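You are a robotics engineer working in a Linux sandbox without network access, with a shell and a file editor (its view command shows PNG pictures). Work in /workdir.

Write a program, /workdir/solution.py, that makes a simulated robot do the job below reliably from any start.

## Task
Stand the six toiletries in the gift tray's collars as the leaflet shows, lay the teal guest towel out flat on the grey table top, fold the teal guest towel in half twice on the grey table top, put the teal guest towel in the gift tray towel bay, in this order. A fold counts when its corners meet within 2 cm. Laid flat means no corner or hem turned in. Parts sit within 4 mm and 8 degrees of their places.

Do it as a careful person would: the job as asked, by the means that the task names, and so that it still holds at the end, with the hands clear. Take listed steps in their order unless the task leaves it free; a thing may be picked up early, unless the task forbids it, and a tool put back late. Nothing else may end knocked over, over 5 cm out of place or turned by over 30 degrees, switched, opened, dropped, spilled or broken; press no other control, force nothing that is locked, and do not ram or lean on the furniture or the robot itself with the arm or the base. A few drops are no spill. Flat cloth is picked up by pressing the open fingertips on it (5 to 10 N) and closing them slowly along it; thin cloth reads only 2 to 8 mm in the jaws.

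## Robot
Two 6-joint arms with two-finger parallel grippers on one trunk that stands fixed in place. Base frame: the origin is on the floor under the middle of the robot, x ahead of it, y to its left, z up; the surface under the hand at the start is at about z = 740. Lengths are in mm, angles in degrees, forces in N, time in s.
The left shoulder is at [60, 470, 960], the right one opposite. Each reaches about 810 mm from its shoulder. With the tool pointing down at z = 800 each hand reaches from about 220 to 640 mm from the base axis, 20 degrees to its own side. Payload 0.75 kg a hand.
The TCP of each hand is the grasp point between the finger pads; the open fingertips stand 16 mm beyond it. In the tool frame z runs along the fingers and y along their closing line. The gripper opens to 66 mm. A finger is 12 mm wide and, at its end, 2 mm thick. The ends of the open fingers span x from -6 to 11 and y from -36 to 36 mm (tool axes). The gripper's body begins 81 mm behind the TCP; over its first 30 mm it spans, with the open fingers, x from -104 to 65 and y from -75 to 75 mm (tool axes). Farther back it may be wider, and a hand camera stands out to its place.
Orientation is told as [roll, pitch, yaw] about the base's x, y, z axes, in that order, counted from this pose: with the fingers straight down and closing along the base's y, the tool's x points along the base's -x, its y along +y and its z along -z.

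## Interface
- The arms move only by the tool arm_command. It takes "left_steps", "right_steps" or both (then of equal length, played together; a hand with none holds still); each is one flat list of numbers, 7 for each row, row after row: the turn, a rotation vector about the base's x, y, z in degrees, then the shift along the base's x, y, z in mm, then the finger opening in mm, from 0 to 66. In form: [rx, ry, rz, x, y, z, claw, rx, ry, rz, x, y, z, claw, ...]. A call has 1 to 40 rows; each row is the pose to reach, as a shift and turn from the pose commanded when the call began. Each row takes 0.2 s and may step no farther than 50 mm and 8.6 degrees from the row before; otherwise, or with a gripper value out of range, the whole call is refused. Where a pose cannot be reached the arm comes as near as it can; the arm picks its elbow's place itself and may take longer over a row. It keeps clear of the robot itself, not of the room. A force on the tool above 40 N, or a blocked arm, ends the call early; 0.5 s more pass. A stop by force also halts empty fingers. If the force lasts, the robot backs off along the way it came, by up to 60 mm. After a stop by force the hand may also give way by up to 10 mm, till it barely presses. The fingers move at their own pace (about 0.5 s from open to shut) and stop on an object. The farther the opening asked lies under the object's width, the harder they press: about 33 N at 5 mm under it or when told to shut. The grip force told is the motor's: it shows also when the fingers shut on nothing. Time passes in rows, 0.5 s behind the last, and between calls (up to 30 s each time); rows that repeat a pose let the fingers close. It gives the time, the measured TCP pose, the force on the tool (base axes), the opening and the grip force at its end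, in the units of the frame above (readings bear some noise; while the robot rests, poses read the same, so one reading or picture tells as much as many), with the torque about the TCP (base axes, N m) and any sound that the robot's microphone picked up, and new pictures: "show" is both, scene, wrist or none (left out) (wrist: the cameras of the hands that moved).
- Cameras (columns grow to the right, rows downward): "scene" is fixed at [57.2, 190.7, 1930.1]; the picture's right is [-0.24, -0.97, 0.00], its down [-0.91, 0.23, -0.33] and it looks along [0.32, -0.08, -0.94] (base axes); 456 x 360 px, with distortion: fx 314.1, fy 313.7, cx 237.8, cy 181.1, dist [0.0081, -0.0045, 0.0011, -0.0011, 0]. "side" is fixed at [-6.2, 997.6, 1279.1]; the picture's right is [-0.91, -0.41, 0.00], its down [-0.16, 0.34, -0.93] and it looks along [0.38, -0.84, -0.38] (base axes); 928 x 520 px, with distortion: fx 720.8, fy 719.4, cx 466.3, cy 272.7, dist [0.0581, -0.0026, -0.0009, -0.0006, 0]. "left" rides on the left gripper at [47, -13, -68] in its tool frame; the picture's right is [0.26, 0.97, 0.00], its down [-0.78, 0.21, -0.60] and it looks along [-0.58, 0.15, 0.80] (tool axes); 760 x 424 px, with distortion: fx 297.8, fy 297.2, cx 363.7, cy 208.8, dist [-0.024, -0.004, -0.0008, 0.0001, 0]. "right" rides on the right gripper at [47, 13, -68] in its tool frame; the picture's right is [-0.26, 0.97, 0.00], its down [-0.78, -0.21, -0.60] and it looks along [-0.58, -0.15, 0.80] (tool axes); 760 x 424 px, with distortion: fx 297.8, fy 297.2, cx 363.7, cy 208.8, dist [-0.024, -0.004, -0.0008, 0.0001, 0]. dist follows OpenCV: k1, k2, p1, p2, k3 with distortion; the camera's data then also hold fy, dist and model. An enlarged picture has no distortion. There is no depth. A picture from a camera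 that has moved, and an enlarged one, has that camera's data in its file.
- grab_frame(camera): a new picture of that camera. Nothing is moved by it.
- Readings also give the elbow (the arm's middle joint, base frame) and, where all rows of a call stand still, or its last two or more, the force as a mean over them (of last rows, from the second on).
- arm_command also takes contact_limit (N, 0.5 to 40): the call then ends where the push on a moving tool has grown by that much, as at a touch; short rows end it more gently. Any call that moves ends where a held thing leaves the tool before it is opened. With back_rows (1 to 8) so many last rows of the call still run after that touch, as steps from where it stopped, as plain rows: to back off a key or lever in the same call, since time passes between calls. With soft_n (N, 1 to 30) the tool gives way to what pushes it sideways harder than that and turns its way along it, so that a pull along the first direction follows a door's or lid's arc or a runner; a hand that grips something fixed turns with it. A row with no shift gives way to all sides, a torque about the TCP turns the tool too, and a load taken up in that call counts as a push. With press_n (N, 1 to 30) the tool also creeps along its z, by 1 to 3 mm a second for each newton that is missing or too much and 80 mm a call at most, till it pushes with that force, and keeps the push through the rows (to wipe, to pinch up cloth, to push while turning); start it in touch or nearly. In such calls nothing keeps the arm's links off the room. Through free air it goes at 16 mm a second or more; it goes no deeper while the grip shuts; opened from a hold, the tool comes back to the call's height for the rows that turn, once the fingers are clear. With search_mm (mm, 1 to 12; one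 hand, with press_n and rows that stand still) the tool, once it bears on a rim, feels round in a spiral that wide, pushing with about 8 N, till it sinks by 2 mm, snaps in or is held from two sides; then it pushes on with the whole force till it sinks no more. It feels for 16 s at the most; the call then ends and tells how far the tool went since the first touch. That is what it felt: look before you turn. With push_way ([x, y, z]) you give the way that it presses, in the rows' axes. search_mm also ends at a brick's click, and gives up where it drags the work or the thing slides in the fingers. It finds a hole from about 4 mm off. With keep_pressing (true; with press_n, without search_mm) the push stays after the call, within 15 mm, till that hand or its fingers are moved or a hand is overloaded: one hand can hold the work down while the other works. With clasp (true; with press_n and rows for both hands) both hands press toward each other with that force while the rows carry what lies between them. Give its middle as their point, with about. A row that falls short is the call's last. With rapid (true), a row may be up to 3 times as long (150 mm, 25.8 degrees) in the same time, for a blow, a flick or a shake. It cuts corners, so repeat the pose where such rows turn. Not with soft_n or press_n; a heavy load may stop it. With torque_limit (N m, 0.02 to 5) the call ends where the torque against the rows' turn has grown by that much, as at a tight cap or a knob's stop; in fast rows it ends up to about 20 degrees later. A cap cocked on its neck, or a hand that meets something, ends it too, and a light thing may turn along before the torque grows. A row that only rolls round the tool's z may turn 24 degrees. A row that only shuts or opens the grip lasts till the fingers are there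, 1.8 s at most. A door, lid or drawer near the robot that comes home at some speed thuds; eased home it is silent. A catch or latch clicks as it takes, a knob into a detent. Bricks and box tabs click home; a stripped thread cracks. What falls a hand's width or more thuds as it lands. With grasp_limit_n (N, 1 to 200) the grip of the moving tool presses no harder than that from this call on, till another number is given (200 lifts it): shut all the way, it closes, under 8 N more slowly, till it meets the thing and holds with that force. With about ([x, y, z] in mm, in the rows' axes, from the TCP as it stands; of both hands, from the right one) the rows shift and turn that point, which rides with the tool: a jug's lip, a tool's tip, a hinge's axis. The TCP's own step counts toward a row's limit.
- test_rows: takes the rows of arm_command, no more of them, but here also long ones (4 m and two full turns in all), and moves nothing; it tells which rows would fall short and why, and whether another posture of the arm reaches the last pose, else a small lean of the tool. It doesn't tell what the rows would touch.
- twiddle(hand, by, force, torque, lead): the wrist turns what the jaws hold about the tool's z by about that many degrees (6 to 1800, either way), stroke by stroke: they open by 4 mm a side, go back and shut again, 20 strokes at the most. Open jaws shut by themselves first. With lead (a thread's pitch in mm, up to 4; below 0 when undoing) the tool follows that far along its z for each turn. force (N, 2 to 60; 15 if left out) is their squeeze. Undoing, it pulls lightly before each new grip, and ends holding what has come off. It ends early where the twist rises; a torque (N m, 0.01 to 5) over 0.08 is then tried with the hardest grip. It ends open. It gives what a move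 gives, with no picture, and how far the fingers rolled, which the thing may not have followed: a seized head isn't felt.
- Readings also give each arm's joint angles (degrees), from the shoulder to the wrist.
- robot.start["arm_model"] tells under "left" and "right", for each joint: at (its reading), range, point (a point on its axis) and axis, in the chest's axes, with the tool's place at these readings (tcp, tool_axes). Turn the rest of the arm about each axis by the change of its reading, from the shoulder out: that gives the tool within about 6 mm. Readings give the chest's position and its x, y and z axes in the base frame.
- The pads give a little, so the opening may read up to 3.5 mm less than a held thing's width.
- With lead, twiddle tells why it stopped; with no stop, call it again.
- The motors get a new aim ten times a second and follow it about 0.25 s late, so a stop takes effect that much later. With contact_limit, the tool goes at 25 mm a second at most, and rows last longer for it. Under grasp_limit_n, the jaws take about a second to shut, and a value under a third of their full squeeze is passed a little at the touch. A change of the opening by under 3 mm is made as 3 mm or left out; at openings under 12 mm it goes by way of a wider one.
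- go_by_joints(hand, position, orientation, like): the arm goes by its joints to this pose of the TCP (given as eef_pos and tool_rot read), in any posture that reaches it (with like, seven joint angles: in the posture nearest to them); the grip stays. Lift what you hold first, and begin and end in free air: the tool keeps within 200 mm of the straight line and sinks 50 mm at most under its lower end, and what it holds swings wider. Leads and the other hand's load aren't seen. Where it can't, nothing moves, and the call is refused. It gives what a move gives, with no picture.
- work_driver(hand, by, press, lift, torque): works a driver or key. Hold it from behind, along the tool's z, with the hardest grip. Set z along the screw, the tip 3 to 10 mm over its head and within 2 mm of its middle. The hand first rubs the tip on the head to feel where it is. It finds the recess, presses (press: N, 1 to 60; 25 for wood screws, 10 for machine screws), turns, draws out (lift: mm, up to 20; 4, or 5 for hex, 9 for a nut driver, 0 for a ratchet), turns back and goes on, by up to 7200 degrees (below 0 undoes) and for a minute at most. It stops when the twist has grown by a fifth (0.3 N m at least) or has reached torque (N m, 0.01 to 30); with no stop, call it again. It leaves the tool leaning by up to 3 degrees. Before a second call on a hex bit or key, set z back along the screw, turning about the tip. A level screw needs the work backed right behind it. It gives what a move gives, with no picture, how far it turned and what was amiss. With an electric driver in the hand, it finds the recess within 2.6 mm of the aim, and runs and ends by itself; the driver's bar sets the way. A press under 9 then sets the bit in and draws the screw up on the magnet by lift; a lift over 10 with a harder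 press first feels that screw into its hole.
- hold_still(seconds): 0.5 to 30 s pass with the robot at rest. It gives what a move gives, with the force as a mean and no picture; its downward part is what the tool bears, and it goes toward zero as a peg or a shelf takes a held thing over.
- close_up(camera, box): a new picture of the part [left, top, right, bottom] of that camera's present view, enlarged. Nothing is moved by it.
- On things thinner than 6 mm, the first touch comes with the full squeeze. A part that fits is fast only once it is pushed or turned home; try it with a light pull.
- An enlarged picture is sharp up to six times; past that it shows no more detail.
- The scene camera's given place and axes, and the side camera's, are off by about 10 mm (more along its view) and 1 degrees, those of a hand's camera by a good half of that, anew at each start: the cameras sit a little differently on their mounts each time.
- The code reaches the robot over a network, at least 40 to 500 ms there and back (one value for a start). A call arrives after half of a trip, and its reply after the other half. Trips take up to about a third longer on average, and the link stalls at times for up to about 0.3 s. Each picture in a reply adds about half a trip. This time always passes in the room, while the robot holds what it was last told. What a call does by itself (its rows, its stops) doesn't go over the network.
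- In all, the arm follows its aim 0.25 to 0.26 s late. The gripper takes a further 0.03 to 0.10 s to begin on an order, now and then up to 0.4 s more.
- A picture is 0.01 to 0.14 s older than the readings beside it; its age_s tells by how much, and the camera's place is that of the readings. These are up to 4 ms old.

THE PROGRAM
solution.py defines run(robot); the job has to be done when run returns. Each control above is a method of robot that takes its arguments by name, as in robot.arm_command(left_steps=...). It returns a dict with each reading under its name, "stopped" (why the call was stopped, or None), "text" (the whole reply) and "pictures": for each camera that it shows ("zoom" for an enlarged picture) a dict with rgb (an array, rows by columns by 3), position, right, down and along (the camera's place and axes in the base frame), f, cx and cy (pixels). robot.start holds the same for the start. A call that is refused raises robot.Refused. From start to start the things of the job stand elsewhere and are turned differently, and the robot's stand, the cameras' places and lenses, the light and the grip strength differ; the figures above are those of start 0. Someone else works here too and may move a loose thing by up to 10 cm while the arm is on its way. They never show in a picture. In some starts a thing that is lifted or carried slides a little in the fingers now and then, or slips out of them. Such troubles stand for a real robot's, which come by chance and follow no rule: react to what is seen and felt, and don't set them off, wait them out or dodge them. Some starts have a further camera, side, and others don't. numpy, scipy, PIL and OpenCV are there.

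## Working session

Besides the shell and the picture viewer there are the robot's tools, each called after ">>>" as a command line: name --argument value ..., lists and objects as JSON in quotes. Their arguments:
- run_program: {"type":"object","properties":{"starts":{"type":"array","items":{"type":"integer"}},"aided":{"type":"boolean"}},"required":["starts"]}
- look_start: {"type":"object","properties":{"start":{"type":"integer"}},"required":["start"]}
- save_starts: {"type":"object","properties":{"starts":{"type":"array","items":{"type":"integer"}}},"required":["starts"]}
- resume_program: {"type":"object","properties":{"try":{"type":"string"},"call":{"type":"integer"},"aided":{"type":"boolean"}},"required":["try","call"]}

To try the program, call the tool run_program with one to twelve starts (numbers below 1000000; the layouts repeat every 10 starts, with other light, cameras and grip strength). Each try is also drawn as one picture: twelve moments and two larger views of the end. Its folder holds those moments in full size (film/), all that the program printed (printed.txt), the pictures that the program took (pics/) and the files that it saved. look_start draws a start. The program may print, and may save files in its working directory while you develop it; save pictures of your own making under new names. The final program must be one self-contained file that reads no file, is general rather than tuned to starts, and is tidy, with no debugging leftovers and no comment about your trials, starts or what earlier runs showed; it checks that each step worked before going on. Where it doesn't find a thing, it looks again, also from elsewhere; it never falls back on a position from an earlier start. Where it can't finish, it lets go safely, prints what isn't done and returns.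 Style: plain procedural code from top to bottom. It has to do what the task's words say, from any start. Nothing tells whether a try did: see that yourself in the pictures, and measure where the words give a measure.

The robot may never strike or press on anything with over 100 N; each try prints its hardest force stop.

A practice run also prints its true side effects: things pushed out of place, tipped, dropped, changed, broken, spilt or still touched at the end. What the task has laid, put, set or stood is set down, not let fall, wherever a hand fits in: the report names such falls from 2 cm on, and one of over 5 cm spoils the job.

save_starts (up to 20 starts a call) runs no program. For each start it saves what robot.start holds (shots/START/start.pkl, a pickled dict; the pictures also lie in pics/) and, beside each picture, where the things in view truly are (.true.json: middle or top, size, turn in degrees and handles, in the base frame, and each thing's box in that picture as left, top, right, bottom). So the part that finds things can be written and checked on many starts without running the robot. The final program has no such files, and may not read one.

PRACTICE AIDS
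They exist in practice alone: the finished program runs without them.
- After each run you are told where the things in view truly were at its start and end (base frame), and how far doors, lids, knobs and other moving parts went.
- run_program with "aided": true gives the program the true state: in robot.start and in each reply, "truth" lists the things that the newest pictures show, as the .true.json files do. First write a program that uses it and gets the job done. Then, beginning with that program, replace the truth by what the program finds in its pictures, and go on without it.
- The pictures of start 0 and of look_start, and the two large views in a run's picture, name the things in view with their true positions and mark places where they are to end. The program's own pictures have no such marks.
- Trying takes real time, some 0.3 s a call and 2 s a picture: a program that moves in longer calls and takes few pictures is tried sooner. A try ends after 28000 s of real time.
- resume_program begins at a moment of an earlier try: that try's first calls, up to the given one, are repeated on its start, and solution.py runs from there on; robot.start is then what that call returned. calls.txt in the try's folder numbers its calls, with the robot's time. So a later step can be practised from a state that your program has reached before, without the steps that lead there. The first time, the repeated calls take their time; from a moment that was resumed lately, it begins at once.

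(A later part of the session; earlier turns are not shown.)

```bash
cd /workdir; cat src/j_flat.py src/e_room.py exp/dev_tail.py exp/e8.py
```

```text
# ---------------------------------------------------------------- laying the towel flat

def hang(hand):
    """Lift the towel by the spot that the hand holds until it hangs free before the other hand's camera;
    gives how far it reaches down."""
    here, other = hand_pose(hand)[0], OTHER[hand]
    top = np.array([S["place"][1] + 100, 60 - 60 * SIDE[hand], TABLE + 480])
    S["arm"][other]["claw"] = 66.0
    travel(other, (at(top - 330 * SIDE[hand] * Y, TABLE + 210), attitude(90 * SIDE[hand], 15)), pace=42)
    sweep({hand: [at(here, max(here[2], TABLE + 130)), at((here + top) / 2, TABLE + 440), top]}, pace=26, rest=5)
    view, S["towel"] = look(other), at(top, TABLE)
    depths = np.arange(230.0, 476, 3)
    plane = hand_pose(hand)[0] + block(np.arange(-110, 111, 3), (0,), -depths).reshape(-1, len(depths), 3)
    widths = (sample(tint(view["rgb"], TEAL, 2.0), project(view, plane)) > 0.035).sum(0)
    return depths[widths > 1].max(initial=230)


def lay_tail(hand, reach):
    """Lower the hanging towel to the hand's side, so that its lowest corner trails on the table."""
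    top, aside = hand_pose(hand)[0], SIDE[hand] * Y
    sweep({hand: [at(top, TABLE + reach + 25), at(top + 120 * aside, TABLE + reach - 30),
                  at(top + 250 * aside, TABLE + max(reach - 150, 110))]}, pace=24)


def take_tail(hand):
    """Pinch the tip of the tail that lies before the hand; tells whether it was caught."""
    cloth = towel_map([look(hand)], TABLE + PLY / 2, 2.0)
    tips = vertices(outline_of(cloth, MAP_LOW, 2.0), 165) if cloth.sum() > 500 else []
    for tip in sorted(tips, key=lambda tip: tip["angle"] / 4 - SIDE[hand] * tip["point"][1])[:1]:
        for _, pose in pinches(hand, tip, 18)[:1]:
            return bool(pinch({hand: pose}, {hand: tip}))
    return False


def spread_diagonal(hand):
    """Pass the towel from hand to hand, each taking the corner that hangs lowest, until they hold two
    opposite corners; then spread it, doubled along that diagonal."""
    for turn_number in range(6):
        reach = hang(hand)
        if not has_cloth(hand):
            return
        lay_tail(hand, reach)
        if not has_cloth(hand) or not take_tail(OTHER[hand]):
            continue
        if reach < 405 - 10 * turn_number:
            lift_abreast(min(reach - 50, 250), 400)
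        elif spread_out(min(reach - 45, 390), True):
            return
        hand = OTHER[hand] if has_cloth(OTHER[hand]) else hand
    put_down(hand)


def put_down(hand):
    """Lower what the hand holds of the towel to the table, and let go."""
    y, near = S["place"]
    S["towel"] = np.array([near + 130, y - 50, TABLE])
    sweep({hand: [at(S["towel"], max(hand_pose(hand)[0][2], TABLE + 150)), S["towel"] + 45 * Z]}, pace=20)
    release({hand: np.zeros(3)})


def take_anywhere(loop):
    """Pinch the towel at the sharpest vertex that a hand can reach, or farther in where it may lie in plies."""
    inset = 42 if len(hems_of(loop)) > 2 and area_of(loop) < 0.6 else S["dice"].uniform(20, 30)
    options = [(cost + vertex["angle"] / 15 + S["dice"].uniform(0, 2), hand, vertex, pose)
               for vertex in vertices(loop, 165) for hand in HANDS for cost, pose in pinches(hand, vertex, inset)[:1]]
    for _, hand, vertex, pose in sorted(options, key=lambda option: option[0])[:1]:
        pinch({hand: pose}, {hand: vertex})


def upper_hem(views, loop):
    """Where the towel lies doubled along a diagonal, a pair of spots on the long hem of the upper ply. That hem
    shows as a dark line from one end of the diagonal across the lower ply."""
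    gaps = np.linalg.norm(loop[:, None] - loop, axis=2)
    tips, polygon = loop[list(np.unravel_index(gaps.argmax(), gaps.shape))], loop[:, :2].astype(np.float32)
    if gaps.max() < 400:
        return []
    ways, lines = np.arange(60.0, 356, 5), []
    for end, far_end in (tips, tips[::-1]):
        side = np.sign(np.cross(far_end - end, loop.mean(0) - end)[2])
        for angle, offset, _ in block(np.arange(28, 58), np.arange(-21, 40, 3), (0,)):
            along = heading(bearing(far_end - end) + side * angle)
            inward = -side * np.cross(Z, along)
            lines.append((at(end + offset * inward, TABLE + 1.5 * PLY), along, inward))
    starts, alongs, inwards = (np.array(part)[:, None] for part in zip(*lines))
    points = starts + alongs * ways[:, None]
    depth = np.array([cv2.pointPolygonTest(polygon, (x, y), True) for x, y in points[:, ::4, :2].reshape(-1, 2)])
    depth = np.repeat(depth.reshape(len(lines), -1), 4, axis=1)[:, :len(ways)]
    dark = np.clip(shade(views, points, inwards) - 0.08, 0, 0.12) * np.where(depth > 14, 1, 0.3 * (depth > -8))
    best = dark.sum(1).argmax()
    start, along, inward = lines[best]
    last = ways[dark[best] > 0].max(initial=0)
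    spots = []
    for way in (max(55, ways[(dark[best] > 0) & (depth[best] > -8)].min(initial=0) - 10), last - 25):
        point = at(start + way * along, TABLE)
        spot = spot_on(loop, point, inward, 36)
        spots.append(moved(spot, point - spot["point"], inward))
    return [(0, *spots)] if length(spots[0]["point"] - spots[1]["point"]) > 170 else []


def hem_pairs(loop, hem):
    """Pairs of spots near the ends of a hem, with how much less good they are than its corners."""
    first, last = (end["point"] for end in hem["ends"])
    return [(a + b, spot_on(loop, first + (29 + 24 * a) * hem["along"], hem["inward"]),
             spot_on(loop, last - (29 + 24 * b) * hem["along"], hem["inward"]))
            for a in range(3) for b in range(3) if hem["length"] - 24 * (a + b) > 255]


def long_hems(loop):
    """Pairs of spots on the long hems; the hem that was held last is the likeliest to be turned in."""
    return [(cost + abs(TOWEL[1] - hem["length"]) / 15 + hem["bulge"] / 8 + 2 * (abs(hem["middle"][0] - S["laid"]) < 80)
             + 3 * abs(hem["along"][0]) + S["dice"].uniform(0, 1.5), a, b)
            for hem in hems_of(loop) for cost, a, b in hem_pairs(loop, hem) if np.ptp(loop @ hem["along"]) > TOWEL[1] - 28]


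def spread_hem(poses, spots):
    """Pinch a hem with both hands, anew where one has caught a second ply, and spread the towel by it."""
    if not pinch(poses, spots):
        return False
    for gape, push in RETRIES():
        thick = [hand for hand in HANDS if opening(hand) > 6.2]
        if thick:
            goals = {hand: (at(hand_pose(hand)[0] + 7 * heading(S["dice"].uniform(0, 360)), TABLE + 1.5 * PLY), hand_pose(hand)[1])
                     for hand in thick}
            release({hand: 0 * X for hand in thick}, height=15)
            come_down(goals, gape, 2, push)
            if not gather({hand: 0 * X for hand in thick}, push):
                return False
    span = hand_pose("left")[0] - hand_pose("right")[0]
    spread_out(length(span), np.cross(span, spots["left"]["inward"])[2] > 0)
    return True


def RETRIES():
    return [(S["dice"].choice([22.0, 30.0]), float(S["dice"].choice([3, 7]))) for _ in range(2)]


def by_corners(hem):
    """The two spots of a hem by which it is folded."""
    return [moved(end, sign * 26 * hem["along"], hem["inward"]) for end, sign in zip(hem["ends"], (1, -1))]


def far_hold(hems):
    return best_pair([(0, *by_corners(hems[2]))], 8, ACROSS)


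def lies_flat(hems):
    """Whether these four hems are those of the whole towel, lying as the folds need it."""
    y, near = S["place"]
    corners = np.array([hem["ends"][0]["point"] for hem in hems])
    return (all(abs(hem["length"] - size) < 16 and hem["bulge"] < 12 for hem, size in zip(hems, TOWEL[::-1] * 2))
            and hems[0]["inward"][0] > 0.97 and corners[:, 0].min() > near - 22 and abs(corners[:, 1].mean() - y) < 45
            and far_hold(hems))


def lay_flat():
    """Spread the towel again and again until it lies flat; gives its hems."""
    passes, doubled = 0, False
    for _ in range(40):
        views, loop = survey_towel()
        hems = oblong(loop)
        if hems and lies_flat(hems):
            return hems
        pairs = long_hems(loop) if area_of(loop) > 0.68 else upper_hem(views, loop) if doubled else []
        hold = passes < 5 and best_pair(pairs, 18)
        passes = passes + 1 if hold else 0
        if not hold:
            take_anywhere(loop)
        elif spread_hem(*hold):
            doubled = False
        for hand in [hand for hand in HANDS if has_cloth(hand)][:1]:
            spread_diagonal(hand)
            passes, doubled = 0, True
    raise GiveUp("the towel does not come to lie flat")


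# ---------------------------------------------------------------- keeping clear

PALM = np.array([[(-104, -75, -127), (65, 75, -97)], [(-145, -75, -240), (65, 75, -127)],
                 [(30, -35, -100), (65, 35, -68)]], float)
FINGER = np.array([[(-9, 0, -20), (10, 6, 0)], [(-14, 0, -50), (18, 14, -20)], [(-23, 0, -97), (30, 28, -50)]], float)
PALM_CORNERS = np.concatenate([block(*box.T) for box in PALM])
PALM_SKIN = np.concatenate([block(*np.linspace(*box, 4).T) for box in PALM])
HAND_CORE = np.array([[x, side * y, z] for x, y, z in ((0, 22, -25), (0, 42, -115), (-35, 35, -195)) for side in (-1, 1)])


def hand_boxes(hand, width):
    """Boxes that enclose the hand and what it holds, in sets, each with its frame in the hand's."""
    finger = FINGER + Y * width / 2
    sets = [((np.zeros(3), np.eye(3)), np.concatenate([PALM, finger, np.sort(finger * [1, -1, 1], axis=1)]))]
    if hand in S["held"]:
        name, grip = S["held"][hand]
        sets.append((grip, np.array([[item_points(name).min(0), item_points(name).max(0)]])))
    return sets


def obstacles(but=None, heap=True):
    """Points on all that stands on the table."""
    points = [leaflet_points(), placed(S["tray"], frame_edges(0, TRAY_HALF, TRAY_HALF, TRAY_RIM, 1, 12)[0])]
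    for name, pose in S["item"].items():
        if name != but and name not in [held for held, _ in S["held"].values()]:
            skin = block(np.linspace(-26, 26, 6), (-12, 12), (70,)) if name == "soap" else item_points(name)[::4]
            points += [placed(pose, skin * [1, 1, share]) for share in (1, 0.75, 0.5, 0.2)]
    return np.concatenate(points + [S["heap"]] * heap)


def clearance(pose, boxes, points):
    """The least distance from the boxes at the pose to the points, and from the palm to the table."""
    least = placed(pose, PALM_CORNERS)[:, 2].min() - TABLE
    for frame, bounds in boxes:
        local = placed(inverse(chain(pose, frame)), points)
        local = local[np.abs(local).max(1) < 330]
        gaps = np.maximum(np.maximum(bounds[:, :1] - local, local - bounds[:, 1:]), 0)
        least = min(least, np.sqrt(np.square(gaps).sum(-1).min(initial=1e4)))
    return least


def other_hand(hand):
    return placed(hand_pose(OTHER[hand]), PALM_SKIN)


def trunk_gap(hand, pose):
    """How much nearer the hand may come to the robot's own trunk, in front of it or above it."""
    core, palm = placed(forward(hand, read_joints(hand, pose)), HAND_CORE), placed(pose, PALM_CORNERS)
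    return min(np.maximum(core[:, 0] - 218, core[:, 2] - 900).min(), np.maximum(palm[:, 0] - 135, palm[:, 2] - 960).min())


def raised(pose, z):
    return at(pose[0], max(z, pose[0][2])), pose[1]


def facing(hand, point):
    """The yaw of the hand when its arm points straight at the point."""
    return bearing(point - S["arm"][hand]["shoulder"])


def route_margin(hand, start, route, boxes, points):
    """The least clearance along the straight lines through the poses; negative if the arm cannot follow."""
    least, q = 100.0, read_joints(hand, start)
    for pose in route:
        step = step_between(start, pose)
        count = int(max(length(step[3:]) / 15, length(step[:3]) / 6)) + 1
        for i in range(1, count + 1):
            here = nudged(start, step * i / count)
            q, before = read_joints(hand, here), q
            if slack(hand, here) < -1 or np.abs(q - before).max() > 40:
                return -1.0
            least = min(least, clearance(here, boxes, points), trunk_gap(hand, here) + 30)
        start = pose
    return least


def route_to(hand, goal):
    """The simplest way to the goal that keeps well clear of everything, or else the clearest."""
    start, boxes, points = hand_pose(hand), hand_boxes(hand, S["arm"][hand]["claw"]), np.r_[obstacles(), other_hand(hand)]
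    wanted = min(30.0, *(0.9 * min(clearance(pose, boxes, points), trunk_gap(hand, pose) + 30) for pose in (start, goal)))
    swung = true_pose(hand, (joints_now(hand) + read_joints(hand, goal)) / 2)
    shoulder = S["arm"][hand]["shoulder"]
    near = shoulder + 360 * heading(facing(hand, swung[0])), attitude(facing(hand, swung[0]))
    routes = [[goal], [swung, goal]]
    for z in (890, 940, 1060):
        ends = raised(start, z), raised(goal, z)
        routes += [[ends[0], *middle, ends[1], goal] for middle in ([], [raised(swung, z)], [(at(near[0], z), near[1])])]
    margins = []
    for route in routes:
        margins.append(route_margin(hand, start, route, boxes, points))
        if margins[-1] >= max(wanted, 1):
            break
    if max(margins) < 0 or clearance(goal, boxes, obstacles(heap=False)) <= 0:
        raise GiveUp("the %s hand has no clear way" % hand)
    return routes[len(margins) - 1 - int(np.argmax(margins[::-1]))]


def travel(hand, goal, **options):
    return go(hand, *route_to(hand, goal), **options)


def park(hand):
    """Take the hand out of the other's way and out of the pictures."""
    goal = at(S["arm"][hand]["shoulder"] + [235, 20 * SIDE[hand], 0], 1040), attitude(0)
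    if length(hand_pose(hand)[0] - goal[0]) > 40:
        travel(hand, goal, pace=42)


def pose_to_see(hand, target, axes, distance):
    """The pose with these axes in which the hand's camera has the target just above the fingertips."""
    eye, lens_axes = S["camera"][hand]["given"]
    return target - axes @ (eye + distance * unit(lens_axes[:, 2] - 0.2 * lens_axes[:, 1])), axes


# ======== development only
import pickle, time, traceback, sys
np.set_printoptions(suppress=True, linewidth=200, precision=1)
TRUE = {}
NAMES={'bath foam':'small bath foam bottle','soap':'rose soap carton','shower gel':'small shower gel bottle','bath oil':'bath oil vial','lip balm':'lip balm stick','body butter':'body butter jar','towel':'teal guest towel','tray':'gift tray','leaflet':'gift set leaflet'}
def log(*a):
    with open('log.txt','a') as f: f.write(' '.join(str(x) for x in a)+'\n')
def true(name): return TRUE.get(NAMES.get(name,name))
class Proxy:
    def __init__(s,robot):
        s.r=robot; s.start=robot.start; s.Refused=robot.Refused; s.n=0; s.t0=time.time(); s.note(robot.start)
    def note(s,r):
        for t in r.get('truth') or []: TRUE[t['name']]=t
    def __getattr__(s,k):
        def call(**a):
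            r=getattr(s.r,k)(**a); s.n+=1; s.note(r)
            f=sys._getframe(1); chain_=[]
            while f and len(chain_)<5 and f.f_code.co_name!='run': chain_.append(f.f_code.co_name); f=f.f_back
            who='<'.join(c for c in chain_ if c not in('command','go','<dictcomp>','<listcomp>'))
< truncated lines 311-313 >
....t0:.0f} {who}",*[f"{h[0]} n={len(a[h+'_steps'])//7} {hand_pose(h)[0]} F={force(h)} o={opening(h)} g={r[h+'_grip_force']}" for h in HANDS if h+'_steps' in a],{x:y for x,y in a.items() if 'steps' not in x} or '',r['stopped'] or '',[l[:200] for l in r['text'].splitlines() if 'short' in l] or '',[l for l in r['text'].splitlines() if 'sound' in l.lower() or 'heard' in l.lower()] or '')
            else: log(f"#{s.n} {k} {a.get('camera','')} {who}")
            return r
        return call
KEEP=[]
def keep(tag,view,**more):
    KEEP.append(dict({k:v for k,v in view.items() if k not in('rgb','raw')},tag=tag,u8=np.clip(view['raw'],0,255).astype(np.uint8),truth=dict(TRUE),n=S['robot'].n,**more))
def dump():
    pickle.dump((KEEP,{k:v for k,v in S.items() if k not in('robot','reply')}),open('keep.pkl','wb'))
def save_state(name):
    pickle.dump(dict({k:v for k,v in S.items() if k not in('robot','reply')},reply={k:v for k,v in S['reply'].items() if k!='pictures'}),open(name,'wb'))
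def tpose(name):
    t=true(name); return np.r_[t['centre'],t['yaw'],t['tilt']] if t else None
def spy():
    G=globals(); fi,ft=fit_item,fit_tray
    def fit_item_(view,name,guess,doubt,spread,hidden=False):
        p,share=fi(view,name,guess,doubt,spread,hidden); who=sys._getframe(1).f_code.co_name
        if who not in('recognise','<listcomp>'):
            t=tpose(name)
            log(f'   fit {name} {who} share={share:.2f} step={step_between(guess,p)} mid={middle_of(name,p)} tilt={np.degrees(np.arccos(min(1,p[1][2,2]))):.1f} true={t}')
            keep(who,view,item=name,guess=guess,fit=p,share=share,held=dict(S['held']),tray=S['tray'],items=dict(S['item']),args=(doubt,spread))
        return p,share
    def fit_tray_(view,guess,doubt,hidden=False):
        r=ft(view,guess,doubt,hidden); who=sys._getframe(1).f_code.co_name
        if who=='follow_tray': log(f'   tray share={r[1]:.2f} step={step_between(guess,r[0])} at={r[0][0]} {turn_of(r[0][1])} true={tpose("tray")}')
        return r
    tf=track_face
    def track_face_(view,name,guess,face,hand_at):
        p,m=tf(view,name,guess,face,hand_at); t=tpose(name); tt=true('tray')
        rel=placed(inverse(S['tray']),middle_of(name,p))-placed(inverse((at(tt['centre'],TABLE),turn(Z*(tt['yaw']+90)))),t[:3])
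        log(f'   track {name} match={m:.2f} step={step_between(guess,p)} err_rel_tray={rel} true={t}')
        keep('track',view,item=name,guess=guess,fit=p,share=m,held=dict(S['held']),tray=S['tray'],items=dict(S['item']),face=face)
        return p,m
    G['fit_item'],G['fit_tray'],G['track_face']=fit_item_,fit_tray_,track_face_
def begin(robot):
    set_up_arms(robot); set_up_cameras(robot)
    S.update(leaflet=None,item={},heap=np.empty((0,3)),packed=[],collar={n:n for n in ITEMS}); S['ruled out']=[]; S['failed poses']=[]; S['misses']=[]
    learn_balance(view_of('scene',robot.start['pictures']['scene']))
    learn_the_rig()
    log('tray',S['tray'][0],tpose('tray'))
    for h in HANDS: log(h,S['arm'][h]['offsets'],S['camera'][h]['error'])
    take_stock()
    try: read_leaflet(); log('COLLAR',S['collar'],S['robot'].n)
    except GiveUp: log('COLLAR unread')
    log('leaflet',S['leaflet'] and (placed(S['leaflet'],96.5*X),bearing(S['leaflet'][1][:,0])-90),tpose('leaflet'))
    for n,p in S['item'].items(): log(n,middle_of(n,p),round(bearing(p[1][:,0])),standing(p),tpose(n))
import glob
def resume(robot):
    r=robot.start
    for f in sorted(glob.glob('/workdir/runs/*/state*.pkl'),reverse=True):
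        try: s=pickle.load(open(f,'rb'))
        except Exception: continue
        p=s.get('reply',{})
        if abs(p.get('time',-9)-r['time'])<1.2 and all(length(np.array(p[h+'_eef_pos'])-r.get(h+'_eef_pos',p[h+'_eef_pos']))<3 for h in HANDS):
            S.update(s); S.update(robot=robot,reply=r if 'left_eef_pos' in r else p); robot.n=s.get('calls',0) or int(open(f.rsplit('/',1)[0]+'/calls.txt').read().splitlines()[-1].split()[0]); log('resumed',f); return
    raise RuntimeError('no state')
def mark(tag=''):
    S['calls']=S['robot'].n; save_state(f'state_{S["calls"]}.pkl'); log('MARK',tag,S['calls'])
def tc(fresh=True):
    if fresh: S['robot'].grab_frame(camera='scene')
    t=true('towel'); return np.array(t['own_corners'],float)
def snap(tag,cam='scene'):
    v=look(cam,block((170,640),(-260,330),(TABLE,)) if cam=='scene' else None); keep(tag,v); t=true('towel')
    log('SNAP',tag,np.array(t['own_corners']).round().astype(int).tolist(),'open',t.get('lies_open'),'top',t.get('top_z')); return v
def side(tag,box=((180,560),(-80,330),(TABLE,TABLE+140))):
    if 'side' not in S['camera']:
        p=S['robot'].grab_frame(camera='side')['pictures']['side']
        S['camera']['side']=dict(given=camera_pose(p),error=np.zeros(6),lens=lens_of(p),balance=np.ones(3))
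    v=look('side',block(*box)); keep(tag,v); t=true('towel')
    log('SNAP',tag,np.array(t['own_corners']).round().astype(int).tolist(),'open',t.get('lies_open'),'top',t.get('top_z')); return v
def shown(tag,views,loop):
    if not views: log("SHOW none"); return
    t=true('towel'); C=np.array(t['own_corners'],float); V=vertices(loop)
    KEEP.append(dict(tag=tag,map=[np.nan_to_num(from_above(v,np.where(behind_fingers(v)[...,None],np.float32(0),v['rgb']),(130,-330),(700,370),TABLE+3,1.5)).clip(0,255).astype(np.uint8) for v in views],loop=loop,V=V,C=C,n=S['robot'].n,towel=S['towel'],views=[dict({k:x for k,x in v.items() if k not in('rgb','raw')},u8=np.clip(v['raw'],0,255).astype(np.uint8)) for v in views]))
    log('SHOW',tag,C.round().astype(int).tolist(),'open',t.get('lies_open'),'top',t.get('top_z'),'hems',[(round(h['length']),round(h['bulge'])) for h in hems_of(loop)])
def show(tag):
    views,loop=survey_towel(); KEEP[-1]['tag']=tag; return views,loop,vertices(loop)
def spy_cloth():
    G=globals(); sv=sight_vertex; lk=look; last={}; S.setdefault('laid',0)
    def look_(*a): last['v']=lk(*a); return last['v']
    def sight_vertex_(hand,vertex,*a):
        p=sv(hand,vertex,*a); C=tc(False); log('   sight',hand,vertex['point'],'->',p,'true',C[np.linalg.norm(C-vertex['point'],axis=1).argmin()])
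        if CLOSE: keep('sight',last['v'],sets=[((vertex['point'] if p is None else p)+vertex['rim']+3*Z,(0,255,255))])
        return p
    su,pn,hg,tt,la=survey_towel,pinch,hang,take_tail,lift_abreast
    def survey_(*a):
        r=su(*a); shown('',*r); mark(); return r
    def pinch_0(goals,*a):
        log('   hold',[(h[0],p[0][:2].round().tolist(),round(bearing(-p[1][:,0])),round(np.degrees(np.arccos(-p[1][2,2])))) for h,p in goals.items()])
        if KEEP and 'map' in KEEP[-1] and 'hold' not in KEEP[-1]: KEEP[-1]['hold']=[p[0] for p in goals.values()]; KEEP[-1]['who']=[h[0].upper() for h in goals]
        return pn(goals,*a)
    def hang_(hand):
        r=hg(hand); C=tc(False); p=hand_pose(hand)[0]; keep('hang %d'%r,last['v'])
        log('   hang',hand,r,'true',round(p[2]-C[:,2].min()),'from corners',np.linalg.norm(C-p,axis=1).round(),opening(hand)); return r
    def take_tail_(hand):
        v=lk(hand); keep('tail',v); return tt(hand)
    def lift_(*a):
        r=la(*a); C=tc(); log('   lifted',a,r,[np.linalg.norm(C-hand_pose(h)[0],axis=1).round().tolist() for h in HANDS]); return r
    G['look'],G['sight_vertex'],G['survey_towel'],G['pinch'],G['hang'],G['take_tail'],G['lift_abreast']=look_,sight_vertex_,survey_,pinch_0,hang_,take_tail_,lift_
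CLOSE=False
def spreads():
    C=tc(False)[:,:2]; d=np.linalg.norm(C[:,None]-C,axis=2); return d
class Late(Exception): pass
def elapsed(): return time.time()-S['robot'].t0
def shot(tag,hand,c,**more):
    keep(tag,look(hand,c+block((-30,65),(-65*SIDE[hand],30*SIDE[hand]),(0,25))),corner=c,shot=True,order=S.get('order'),**more)
def CC(): return tc(False)[S['order']]
def view_corners(tag,corners,high=False):
    for h,c in corners.items():
        S['arm'][h]['claw']=0.0
        if length(hand_pose(h)[0]-beside(h,c)[0])>130: travel(h,beside(h,c),pace=42)
    far={h:[beside(h,c)] for h,c in corners.items() if length(hand_pose(h)[0]-beside(h,c)[0])>12}
    if far: move({h:[raised(hand_pose(h),TABLE+45)]+p for h,p in far.items()},pace=30)
    for h,c in corners.items(): shot(tag,h,c)
    if high:
        move({h:[shifted(h,np.array([25,-35*SIDE[h],50]))] for h in corners},pace=30)
        for h,c in corners.items(): shot(tag+'hi',h,c)
def nudge(tag,tops,shifts,plies,rng):
    gape=float(rng.choice([0,30])); push=float(rng.choice([1.5,3,6])); inset=float(rng.choice([22,32]))
    pts=obstacles(); C0=CC()
    goals={h:leaning(h,np.array([max(p[0]+inset,228),p[1]-SIDE[h]*(inset+gape/2),TABLE+PLY*plies]),0,pts) for h,p in tops.items()}
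    come_down(goals,gape,plies,push)
    a={h:hand_pose(h)[0] for h in tops}
    for h in tops: shot(tag+'p0',h,at(tops[h],TABLE))
    C1=CC()
    move({h:[shifted(h,at(shifts[h],0))] for h in tops},pace=4,rest=1,press_n=push,push_way=[0,0,-1])
    b={h:hand_pose(h)[0] for h in tops}; F={h:force(h) for h in tops}
    tc(); C2=CC()
    together({h:shifted(h,(TABLE+48-hand_pose(h)[0][2])*Z) for h in tops},pace=10)
    return dict(tag=tag,gape=gape,push=push,inset=inset,shifts=shifts,a=a,b=b,F=F,C0=C0,C1=C1,C2=C2,tops=tops)
def note(N):
    N['C3']=CC(); KEEP.append(dict(tag='nudge',N=N))
    for h in N['a']:
        log('NUDGE',N['tag'],h,N['gape'],N['push'],N['inset'],'want',N['shifts'][h][:2],'hand',(N['b'][h]-N['a'][h])[:2],'z',N['a'][h][2].round(),'moved',(N['C3']-N['C0'])[:,:2].round().astype(int).tolist())
def spy_folds():
    G=globals(); pn,rl,ga,sv=pinch,release,gather,survey_towel
    def pinch_(*a):
        r=pn(*a); log('   bites',r and [b[:2] for b in r.values()],[opening(h) for h in a[0]],'PINCH',len(a[0]),a[2:],bool(r),sys._getframe(1).f_code.co_name); return r
    def gather_(s,p):
        g=S['arm'][next(iter(s))]['claw']; r=ga(s,p); log('   GATHER',sys._getframe(1).f_code.co_name,g,p,r,[(h[0],opening(h)) for h in s]); return r
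    def release_(w,*a,**k):
        if sys._getframe(1).f_code.co_name in('fold_over','lay_in'): tc(); log('   landed',[(hand_pose(h)[0].round().tolist(),opening(h)) for h in w],CC().round().astype(int).tolist())
        rl(w,*a,**k)
    def survey_():
        if elapsed()>LIMIT+420: raise Late()
        return sv()
    G['pinch'],G['release'],G['gather'],G['survey_towel']=pinch_,release_,gather_,survey_
LIMIT=3500
def rel(): C=CC()[:,:2]; return [spreads().max().round(),C[2]-C[1],C[3]-C[1],C[0]-C[1]]
def towel_trial():
    rng=np.random.default_rng(int(S['tray'][0][1]**2*7)%1000); y,near=S['place']
    for cycle in range(12):
        t0=time.time(); n0=S['robot'].n
        log('===== flatten'); hems=lay_flat(); C=tc(False); dump()
        order=S['order']=[np.linalg.norm(C-h['ends'][0]['point'],axis=1).argmin() for h in hems]
        log('RES0',S['robot'].n-n0,round(time.time()-t0),true('towel').get('lies_open'),C[order].round().astype(int).tolist())
        corners=dict(zip(HANDS,[e['point'] for e in hems[0]['ends']]))
        view_corners('f0',corners)
        ALLOW[0]=rng.choice([4,10])*X-4*Y; ALLOW[1]=3*X-19*Y
        log('===== fold 1')
        if not fold_once(hems): continue
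        view_corners('f1',corners,True); C=CC()[:,:2]
        log('RES1',ALLOW[0],C[3]-C[0],C[2]-C[1])
        if max(length(C[3]-C[0]),length(C[2]-C[1]))>70: continue
        for rnd in range(4):
            C=CC(); err=dict(left=C[0]-4*Y-C[3],right=C[1]-C[2])
            if rnd==1: err={h:e+np.array([rng.uniform(-12,14),rng.uniform(-10,10),0]) for h,e in err.items()}
            if rnd==3 and max(length(e[:2]) for e in err.values())<5: break
            N=nudge('n1',dict(left=C[3],right=C[2]),err,2,rng)
            view_corners('f1n',corners); note(N)
        loop=survey_towel()[1]; hems=oblong(loop); C=CC()[:,:2]; KEEP[-1].update(tag='F1',order=order)
        log('RES1N',C[3]-C[0],C[2]-C[1],hems and [round(h['length']) for h in hems])
        if not hems or area_of(loop)>0.6: continue
        log('===== fold 2')
        if not fold_again(loop,hems): continue
        corners=dict(right=hems[0]['ends'][1]['point']); park('left')
        view_corners('f2',corners,True); log('RES2',*rel()); dump()
        if spreads().max()>80: continue
        for rnd in range(3):
            C=CC(); err=dict(right=(C[1]+C[2])/2+3*Y-C[0])
            if rnd==1: err={h:e+np.array([rng.uniform(-12,12),rng.uniform(-10,12),0]) for h,e in err.items()}
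            N=nudge('n2',dict(right=C[0]),err,4,rng)
            view_corners('f2n',corners); note(N)
        log('RES2N',*rel())
        for k in range(5):
            loop=survey_towel()[1]; hems=oblong(loop); KEEP[-1].update(tag='F2',order=order)
            if not hems:
                H=[h for h in hems_of(loop) if h['inward'][1]>0.8]
                if not H or area_of(loop)>0.35: break
                hems=[None,H[0]]
            last=k==4 or elapsed()>LIMIT
            how=dict(bite=rng.choice([42,50]),height=rng.choice([13,18,22]),askew=rng.choice([-20,-35])); COMB[0]=rng.choice([0,20])
            log('===== carry',how,COMB[0]); before=rel()
            if not scoop(hems[1],**how): log('RES3 none'); continue
            tc(); log('   scooped',opening('right'),*rel(),CC()[:,2])
            frame=(lambda: S['tray']) if last else (lambda: (np.array([near+85-BAY,y-80,TABLE-TRAY_FLOOR]),np.eye(3)))
            sw=sweep; first=[1]
            def sweep_(*a,**k):
                sw(*a,**k)
                if first: first.pop(); tc(); log('   hangs',opening('right'),np.linalg.norm(CC()-hand_pose('right')[0],axis=1).round())
            globals()['sweep']=sweep_
            lay_in(frame,wrap(bearing(frame()[1][:,0])-bearing(hems[1]['along'])),last)
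            globals()['sweep']=sw
            c=at(placed(frame(),np.array([BAY-73,-88,0])),TABLE)
            if last:
                S['arm']['right']['claw']=0.0; go('right',raised(hand_pose('right'),TABLE+110))
                go('right',(beside('right',c)[0]+55*Z,beside('right',c)[1])); shot('bay','right',c,tray=S['tray'])
            else: view_corners('f3',dict(right=c))
            log('RES3',how,COMB[0],*before,'->',*rel(),np.array(true('towel')['centre'])-placed(frame(),BAY*X),last)
            if last:
                travel('right',pose_to_see('right',placed(S['tray'],-35*X),attitude(0,-20),330),pace=40); keep('bayall',look('right',tray_points()),tray=S['tray'],order=order); park('right'); return
            if spreads().max()>90: break
        if elapsed()>LIMIT-600: return
def run(robot):
    robot=Proxy(robot)
    try:
        begin(robot); S['towel']=at(S['heap'].mean(0),TABLE); S['dice']=np.random.default_rng(0)
        S['table edge']=S['tray'][0][0]-TRAY_HALF-45
        for n in ITEMS:
            log('=====',n); pack(n)
        S['heap']=np.empty((0,3)); park('left'); choose_place(); log('PLACE',S['place']); spy_cloth(); spy_folds()
        towel_trial()
    except Late: log('LATE')
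    except Exception: log(traceback.format_exc()); print('failed')
    log('END',robot.n); dump(); save_state('state.pkl')
```

```bash
cd /workdir; cat src/f_survey.py; cat src/c_tray.py
```

```text
# ---------------------------------------------------------------- taking stock

def find_tray():
    """Find the tray roughly, with the scene camera or else with the right hand's."""
    for name in ("scene", "right"):
        view = look(name)
        guess = search_tray(view)
        if guess is not None:
            S["tray"] = guess
            return
    for y in (-400, -100):
        go("right", (np.array([300.0, y, 1100]), attitude(facing("right", np.array([300.0, y, 0])))))
        guess = search_tray(look("right"))
        if guess is not None:
            S["tray"] = guess
            return
    raise GiveUp("the gift tray is nowhere to be seen")


def viewpoints(hand, count):
    """Poses of the hand that see the tray and differ in their joints as much as they can."""
    middle, poses = S["tray"][0], []
    for yaw, tilt, roll in block(np.arange(-120, 81, 20), np.arange(-25, 46, 14), (-30, -15, 0, 15, 30)):
        for distance in (300, 380) if hand == "right" else (460, 530, 600, 680, 760):
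            pose = pose_to_see(hand, middle, attitude(yaw, tilt, roll), distance)
            corners = np.r_[placed(pose, PALM_CORNERS), [pose[0]]]
            low, high = corners.min(0), corners.max(0)
            behind_tray = high[0] > middle[0] + TRAY_HALF and low[2] < 1060
            free = (low > ([90, -640, 890] if hand == "right" else [90, -150, 920])).all() and not behind_tray
            if free and slack(hand, pose) > 8 and abs(read_joints(hand, pose)[5]) < 115:
                poses.append(pose)
    if len(poses) < count:
        raise GiveUp("the %s hand cannot look at the tray" % hand)
    q = np.array([read_joints(hand, pose) for pose in poses]) * [1, 1, 1, 1, 1, 0.6]
    chosen = [int(np.linalg.norm(q - q.mean(0), axis=1).argmin())]
    while len(chosen) < count:
        chosen.append(int(np.linalg.norm(q[:, None] - q[chosen], axis=2).min(1).argmax()))
    return [poses[i] for i in chosen[:1] + sorted(chosen[1:], key=lambda i: q[i, 5])]


def agree_on_tray(views):
    """Calibrate from these views of the tray; tells whether enough of each hand's agree."""
    for doubt in (60, 5):
        guesses = [as_taken(view, S["tray"]) if doubt < 10 else S["tray"] for view in views]
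        fits = [fit_tray(view, guess, doubt) for view, guess in zip(views, guesses)]
        sightings = [(view, pose, firmness) for view, (pose, share, firmness) in zip(views, fits) if share > 0.35]
        if not sightings:
            return False
        misfits = calibrate(sightings)
    agreeing = [view["name"] for (view, _, _), misfit in zip(sightings, misfits) if misfit < 6]
    return all(agreeing.count(hand) >= 6 for hand in HANDS)


def learn_the_rig():
    """Look at the tray from many poses and work out where the hands and the cameras really are."""
    for _ in range(3):
        find_tray()
        views = []
        for hand in ("right", "left"):
            whole = []
            for number, pose in enumerate(viewpoints(hand, 8)):
                travel(hand, pose, pace=42)
                if number in (0, 4):
                    whole.append(look(hand))
                    learn_balance(whole[-1])
                if hand == "right" and number == 0:
                    sides = [chain(S["tray"], (np.zeros(3), turn(Z * yaw))) for yaw in (0, 90, 180, 270)]
                    S["tray"] = max(sides, key=lambda side: fit_tray(whole[0], side, 60)[1])
                if hand == "left" and number == 0:
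                    views.append(look("scene", tray_points(90)))
                views.append(look(hand, tray_points(60)))
            S["camera"][hand]["fingers"] = find_fingers(hand, whole)[0]
            park(hand)
        if agree_on_tray(views):
            return
    raise GiveUp("the cameras do not agree on where the tray is")


def overview(hand, number=0, points=None):
    """A picture of the table from high over it; the numbers give different standpoints."""
    x, y, yaw, tilt = ((-110, 330, -25, -5), (-110, 150, -30, 0), (-60, 480, -5, -12), (-130, 220, 20, -5),
                       (-40, 250, -60, -10))[number % 5]
    goal = np.array([S["tray"][0][0] + x, SIDE[hand] * y, 1070]), attitude(SIDE[hand] * yaw, tilt)
    S["arm"][hand]["claw"] = 66.0
    travel(hand, goal, pace=42)
    return look(hand, points)


def note_heap(views):
    """Keep the crumpled towel as points to stay clear of."""
    cloth = towel_map(views, TABLE + 15, 10.0)
    cells = np.argwhere(cloth)
    heights = np.minimum(8 + 12 * cv2.distanceTransform(cloth.astype(np.uint8), cv2.DIST_L2, 3)[cloth], 65)
    if len(cells) > 50:
        S["heap"] = np.c_[MAP_LOW + 10.0 * cells, TABLE + heights]


def note_items(views, names):
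    """Keep the rough places of those of the items that the views show somewhere new."""
    for name in names:
        seen = [(view, *found) for view in views for found in glimpses(view, name)[:2]]
        known, best = S["item"].get(name), 0.15
        if known is not None:
            gaps = [length((place - middle_of(name, known))[:2]) for _, place, _ in seen]
            seen = [entry for entry, gap in zip(seen, gaps) if min(gaps) > 35 and gap < 160]
        for view, place, pixels in seen:
            pose, share = recognise(view, name, place, pixels)
            witnesses = sum(length(place - other) < 35 for _, other, _ in seen) - 1
            ruled_out = sum(other == name and length((place - spot)[:2]) < 25 for other, spot in S["ruled out"])
            merit = (share + 0.3 * witnesses + 0.1 * standing(pose) + 0.05 * np.log(len(pixels) / 8)) / (1 + ruled_out)
            if merit > best:
                S["item"][name], best = pose, merit


def take_stock():
    """Find the leaflet, the towel and the toiletries."""
    views = [look("scene", block((150, 900), (-400, 600), (TABLE,))), overview("right", 1)]
    park("right")
    for number in range(1, 6):
        views.append(overview("left", number))
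        if number > 1:
            S["leaflet"] = S["leaflet"] or search_leaflet(views)
            note_items(views[1:], [name for name in ITEMS if name not in S["item"]])
            if S["leaflet"] and len(S["item"]) == len(ITEMS):
                break
    note_items(views, [name for name in ITEMS if name not in S["item"]])
    note_heap(views)


def read_leaflet():
    """Give each toiletry its collar. Only the two bottles fit each other's; the leaflet's finished tray shows their order."""
    if not S["leaflet"]:
        raise GiveUp("the leaflet is nowhere to be seen")
    spots, bottles = block(np.arange(-150, -79, 0.5), np.arange(52, 101, 0.5), (0,))[:, :2], list(COLLARS)[:2]
    page = placed(S["leaflet"], on_page(spots))
    for hand in HANDS:
        park(OTHER[hand])
        for number in range(1, 6):
            view = overview(hand, number, page)
            inks = [spots[sample(tint(view["rgb"], ITEMS[name]["hue"], 2.0), project(view, page)[None])[0] > 0.04]
                    for name in bottles]
            if all(20 < len(ink) < 600 for ink in inks):
                right, up = np.median(inks[1], axis=0) - np.median(inks[0], axis=0)
                if 5 < abs(right) < 17 and abs(up) < 9:
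                    S["collar"].update(zip(bottles, bottles if right > 0 else bottles[::-1]))
                    return
    raise GiveUp("the leaflet cannot be read")


# ---------------------------------------------------------------- the tray

WOOD = 35
TRAY_HALF, TRAY_WALL, TRAY_RIM, TRAY_FLOOR, DIVIDER = 140.0, 6.0, 30.0, 6.0, 66.5
BAY, COLLAR_ROW, COLLAR_RIM, COLLAR_WALL = -35.0, 101.5, 24.5, 3.5
COLLARS = {  # the place along the row, and the half sizes inside
    "shower gel": (112, 15.5), "bath foam": (72, 15.5), "soap": (19, 13.5, 27.5),
    "body butter": (-41, 22.5), "lip balm": (-83.5, 10.5), "bath oil": (-115.5, 12.5)}


def tray_points(margin=0.0):
    half = TRAY_HALF + margin
    return placed(S["tray"], block((-half, half), (-half, half), (0, TRAY_RIM)))


def frame_edges(middle, half_x, half_y, z, sign, spacing):
    """The four sides of a level rectangle, facing outward (sign 1) or inward (sign -1)."""
    corners = middle + np.array([[half_x, half_y, z], [-half_x, half_y, z],
                                 [-half_x, -half_y, z], [half_x, -half_y, z]])
    return joined([line_edges(a, b, sign * np.cross(unit(b - a), Z), spacing)
                   for a, b in zip(corners, np.roll(corners, -1, axis=0))])


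def collar_edges(name):
    """Both borders of a collar's bright top."""
    place, *half = COLLARS[name]
    middle, edges = np.array([COLLAR_ROW, place, 0]), []
    for sign, wider in ((-1, 0), (1, COLLAR_WALL)):
        if len(half) == 2:
            edges.append(frame_edges(middle, half[0] + wider, half[1] + wider, COLLAR_RIM, sign, 3))
        else:
            outward = ring(1, 0, int(2 * half[0]))
            edges.append((middle + ring(half[0] + wider, COLLAR_RIM, int(2 * half[0])), np.cross(outward, Z), sign * outward))
    return joined(edges)


def wall_edges():
    """The inner borders of the walls' bright tops."""
    inside, half_wall = TRAY_HALF - TRAY_WALL, TRAY_WALL / 2
    return joined([frame_edges(X * (a + b) / 2, (b - a) / 2, inside, TRAY_RIM, -1, 5)
                   for a, b in ((-inside, DIVIDER - half_wall), (DIVIDER + half_wall, inside))])


def fit_tray(view, guess, doubt, hidden=False):
    """The tray's pose as this view has it, from a guess that may be off by doubt mm."""
    blind = np.where(behind_fingers(view) | hidden, np.nan, 0).astype(np.float32)
    wood, light = tint(view["rgb"], WOOD, 0.8) + blind, brightness(view["rgb"]) + blind
    box = block((-TRAY_HALF, TRAY_HALF), (-TRAY_HALF, TRAY_HALF), (0, TRAY_RIM))
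    tops = joined([wall_edges()] + [collar_edges(name) for name in COLLARS])
    wooden = np.minimum(wood, 0.06)
    reaches = [r for r in (60, 45, 30, 20, 12, 8, 5, 3) if r <= doubt]
    pose, _, _ = fit_edges(view, guess, lambda pose: [(wooden, 0.02, *silhouette(view, pose, box, 4))],
                           reaches, [doubt / 40] * 3 + [doubt / 2, doubt / 2, doubt / 8])
    return fit_edges(view, pose, lambda pose: [(np.minimum(wood, 0.12), 0.025, *silhouette(view, pose, box, 4)),
                                               (light, 0.06, *tops)], (3, 3, 2, 1.5, 1)[0 if doubt else 2:], [0.5] * 3 + [5] * 3)


def search_tray(view):
    """The pose of the wooden square in the view, but for which side has the collars; None if there is none."""
    low, high, cell = np.array([0, -1000]), np.array([950, 800]), 5.0
    wood = np.nan_to_num(from_above(view, tint(view["rgb"], WOOD), low, high, TABLE + 15, cell)) > 0.04
    offsets = block(np.arange(-250, 251, cell), np.arange(-250, 251, cell), (0,))
    best = (0.3, None)
    for yaw in range(-45, 45, 3):
        out = np.abs(offsets @ turn(Z * yaw)).max(1).reshape(101, 101)
        inner, border = out < TRAY_HALF, (out > TRAY_HALF + 10) & (out < TRAY_HALF + 35)
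        score = cv2.filter2D(wood.astype(np.float32), -1, inner / inner.sum() - border / border.sum(),
                             borderType=cv2.BORDER_CONSTANT)
        if score.max() > best[0]:
            spot = low + cell * np.array(np.unravel_index(score.argmax(), score.shape))
            best = (score.max(), (at(spot, TABLE), turn(Z * yaw)))
    return best[1]


def level_pose(values):
    return at(values, TABLE), turn(Z * values[2])


def as_taken(view, pose):
    """Where a view that was taken before the latest calibration has a true pose."""
    return chain(view["pose"], chain(inverse(lens_pose(view["name"], view["q"])), pose))


def calibrate(sightings):
    """Find the joints' offsets, the cameras' errors and the tray's pose that explain all sightings
    of the tray at once. A sighting is (view, the tray's pose in it, the firmness of that pose)."""
    spread = np.r_[([0.8] * 3 + [2.5] * 3) * 2, [0.6] * 6, [1.0] * 3 + [12] * 3]
    weights = []
    for view, pose, firmness in sightings:
        play = np.diag(np.square([0.15] * 3 + [0.8] * 3))
        if view["name"] == "scene":
            ray = np.r_[0, 0, 0, unit(pose[0] - view["pose"][0])]
            play += np.diag([1.0, 1, 0, 0, 0, 0]) + 100 * np.outer(ray, ray)
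        weights.append(np.linalg.cholesky(np.linalg.inv(np.linalg.inv(firmness + 1e-6 * np.eye(6)) + play)).T)

    def adopt(values):
        for i, hand in enumerate(HANDS):
            S["arm"][hand]["offsets"] = values[6 * i:6 + 6 * i]
            S["camera"][hand]["error"] = values[12 + 3 * i:15 + 3 * i]
        S["camera"]["scene"]["error"] = values[18:24]
        S["tray"] = level_pose(values[24:])

    def misfit(values):
        adopt(values)
        errors = [weight @ step_between(pose, as_taken(view, S["tray"]))
                  for (view, pose, _), weight in zip(sightings, weights)]
        return np.concatenate(errors + [values[:24] / spread])

    start = np.r_[np.zeros(24), S["tray"][0][:2], bearing(S["tray"][1][:, 0])]
    for loss in ("soft_l1", "cauchy"):
        result = least_squares(misfit, start, loss=loss, f_scale=2.0, x_scale=np.r_[spread, 10, 10, 1], max_nfev=15)
        start = result.x
    adopt(result.x)
    return np.abs(result.fun[:6 * len(sightings)]).reshape(-1, 6).max(1)
```

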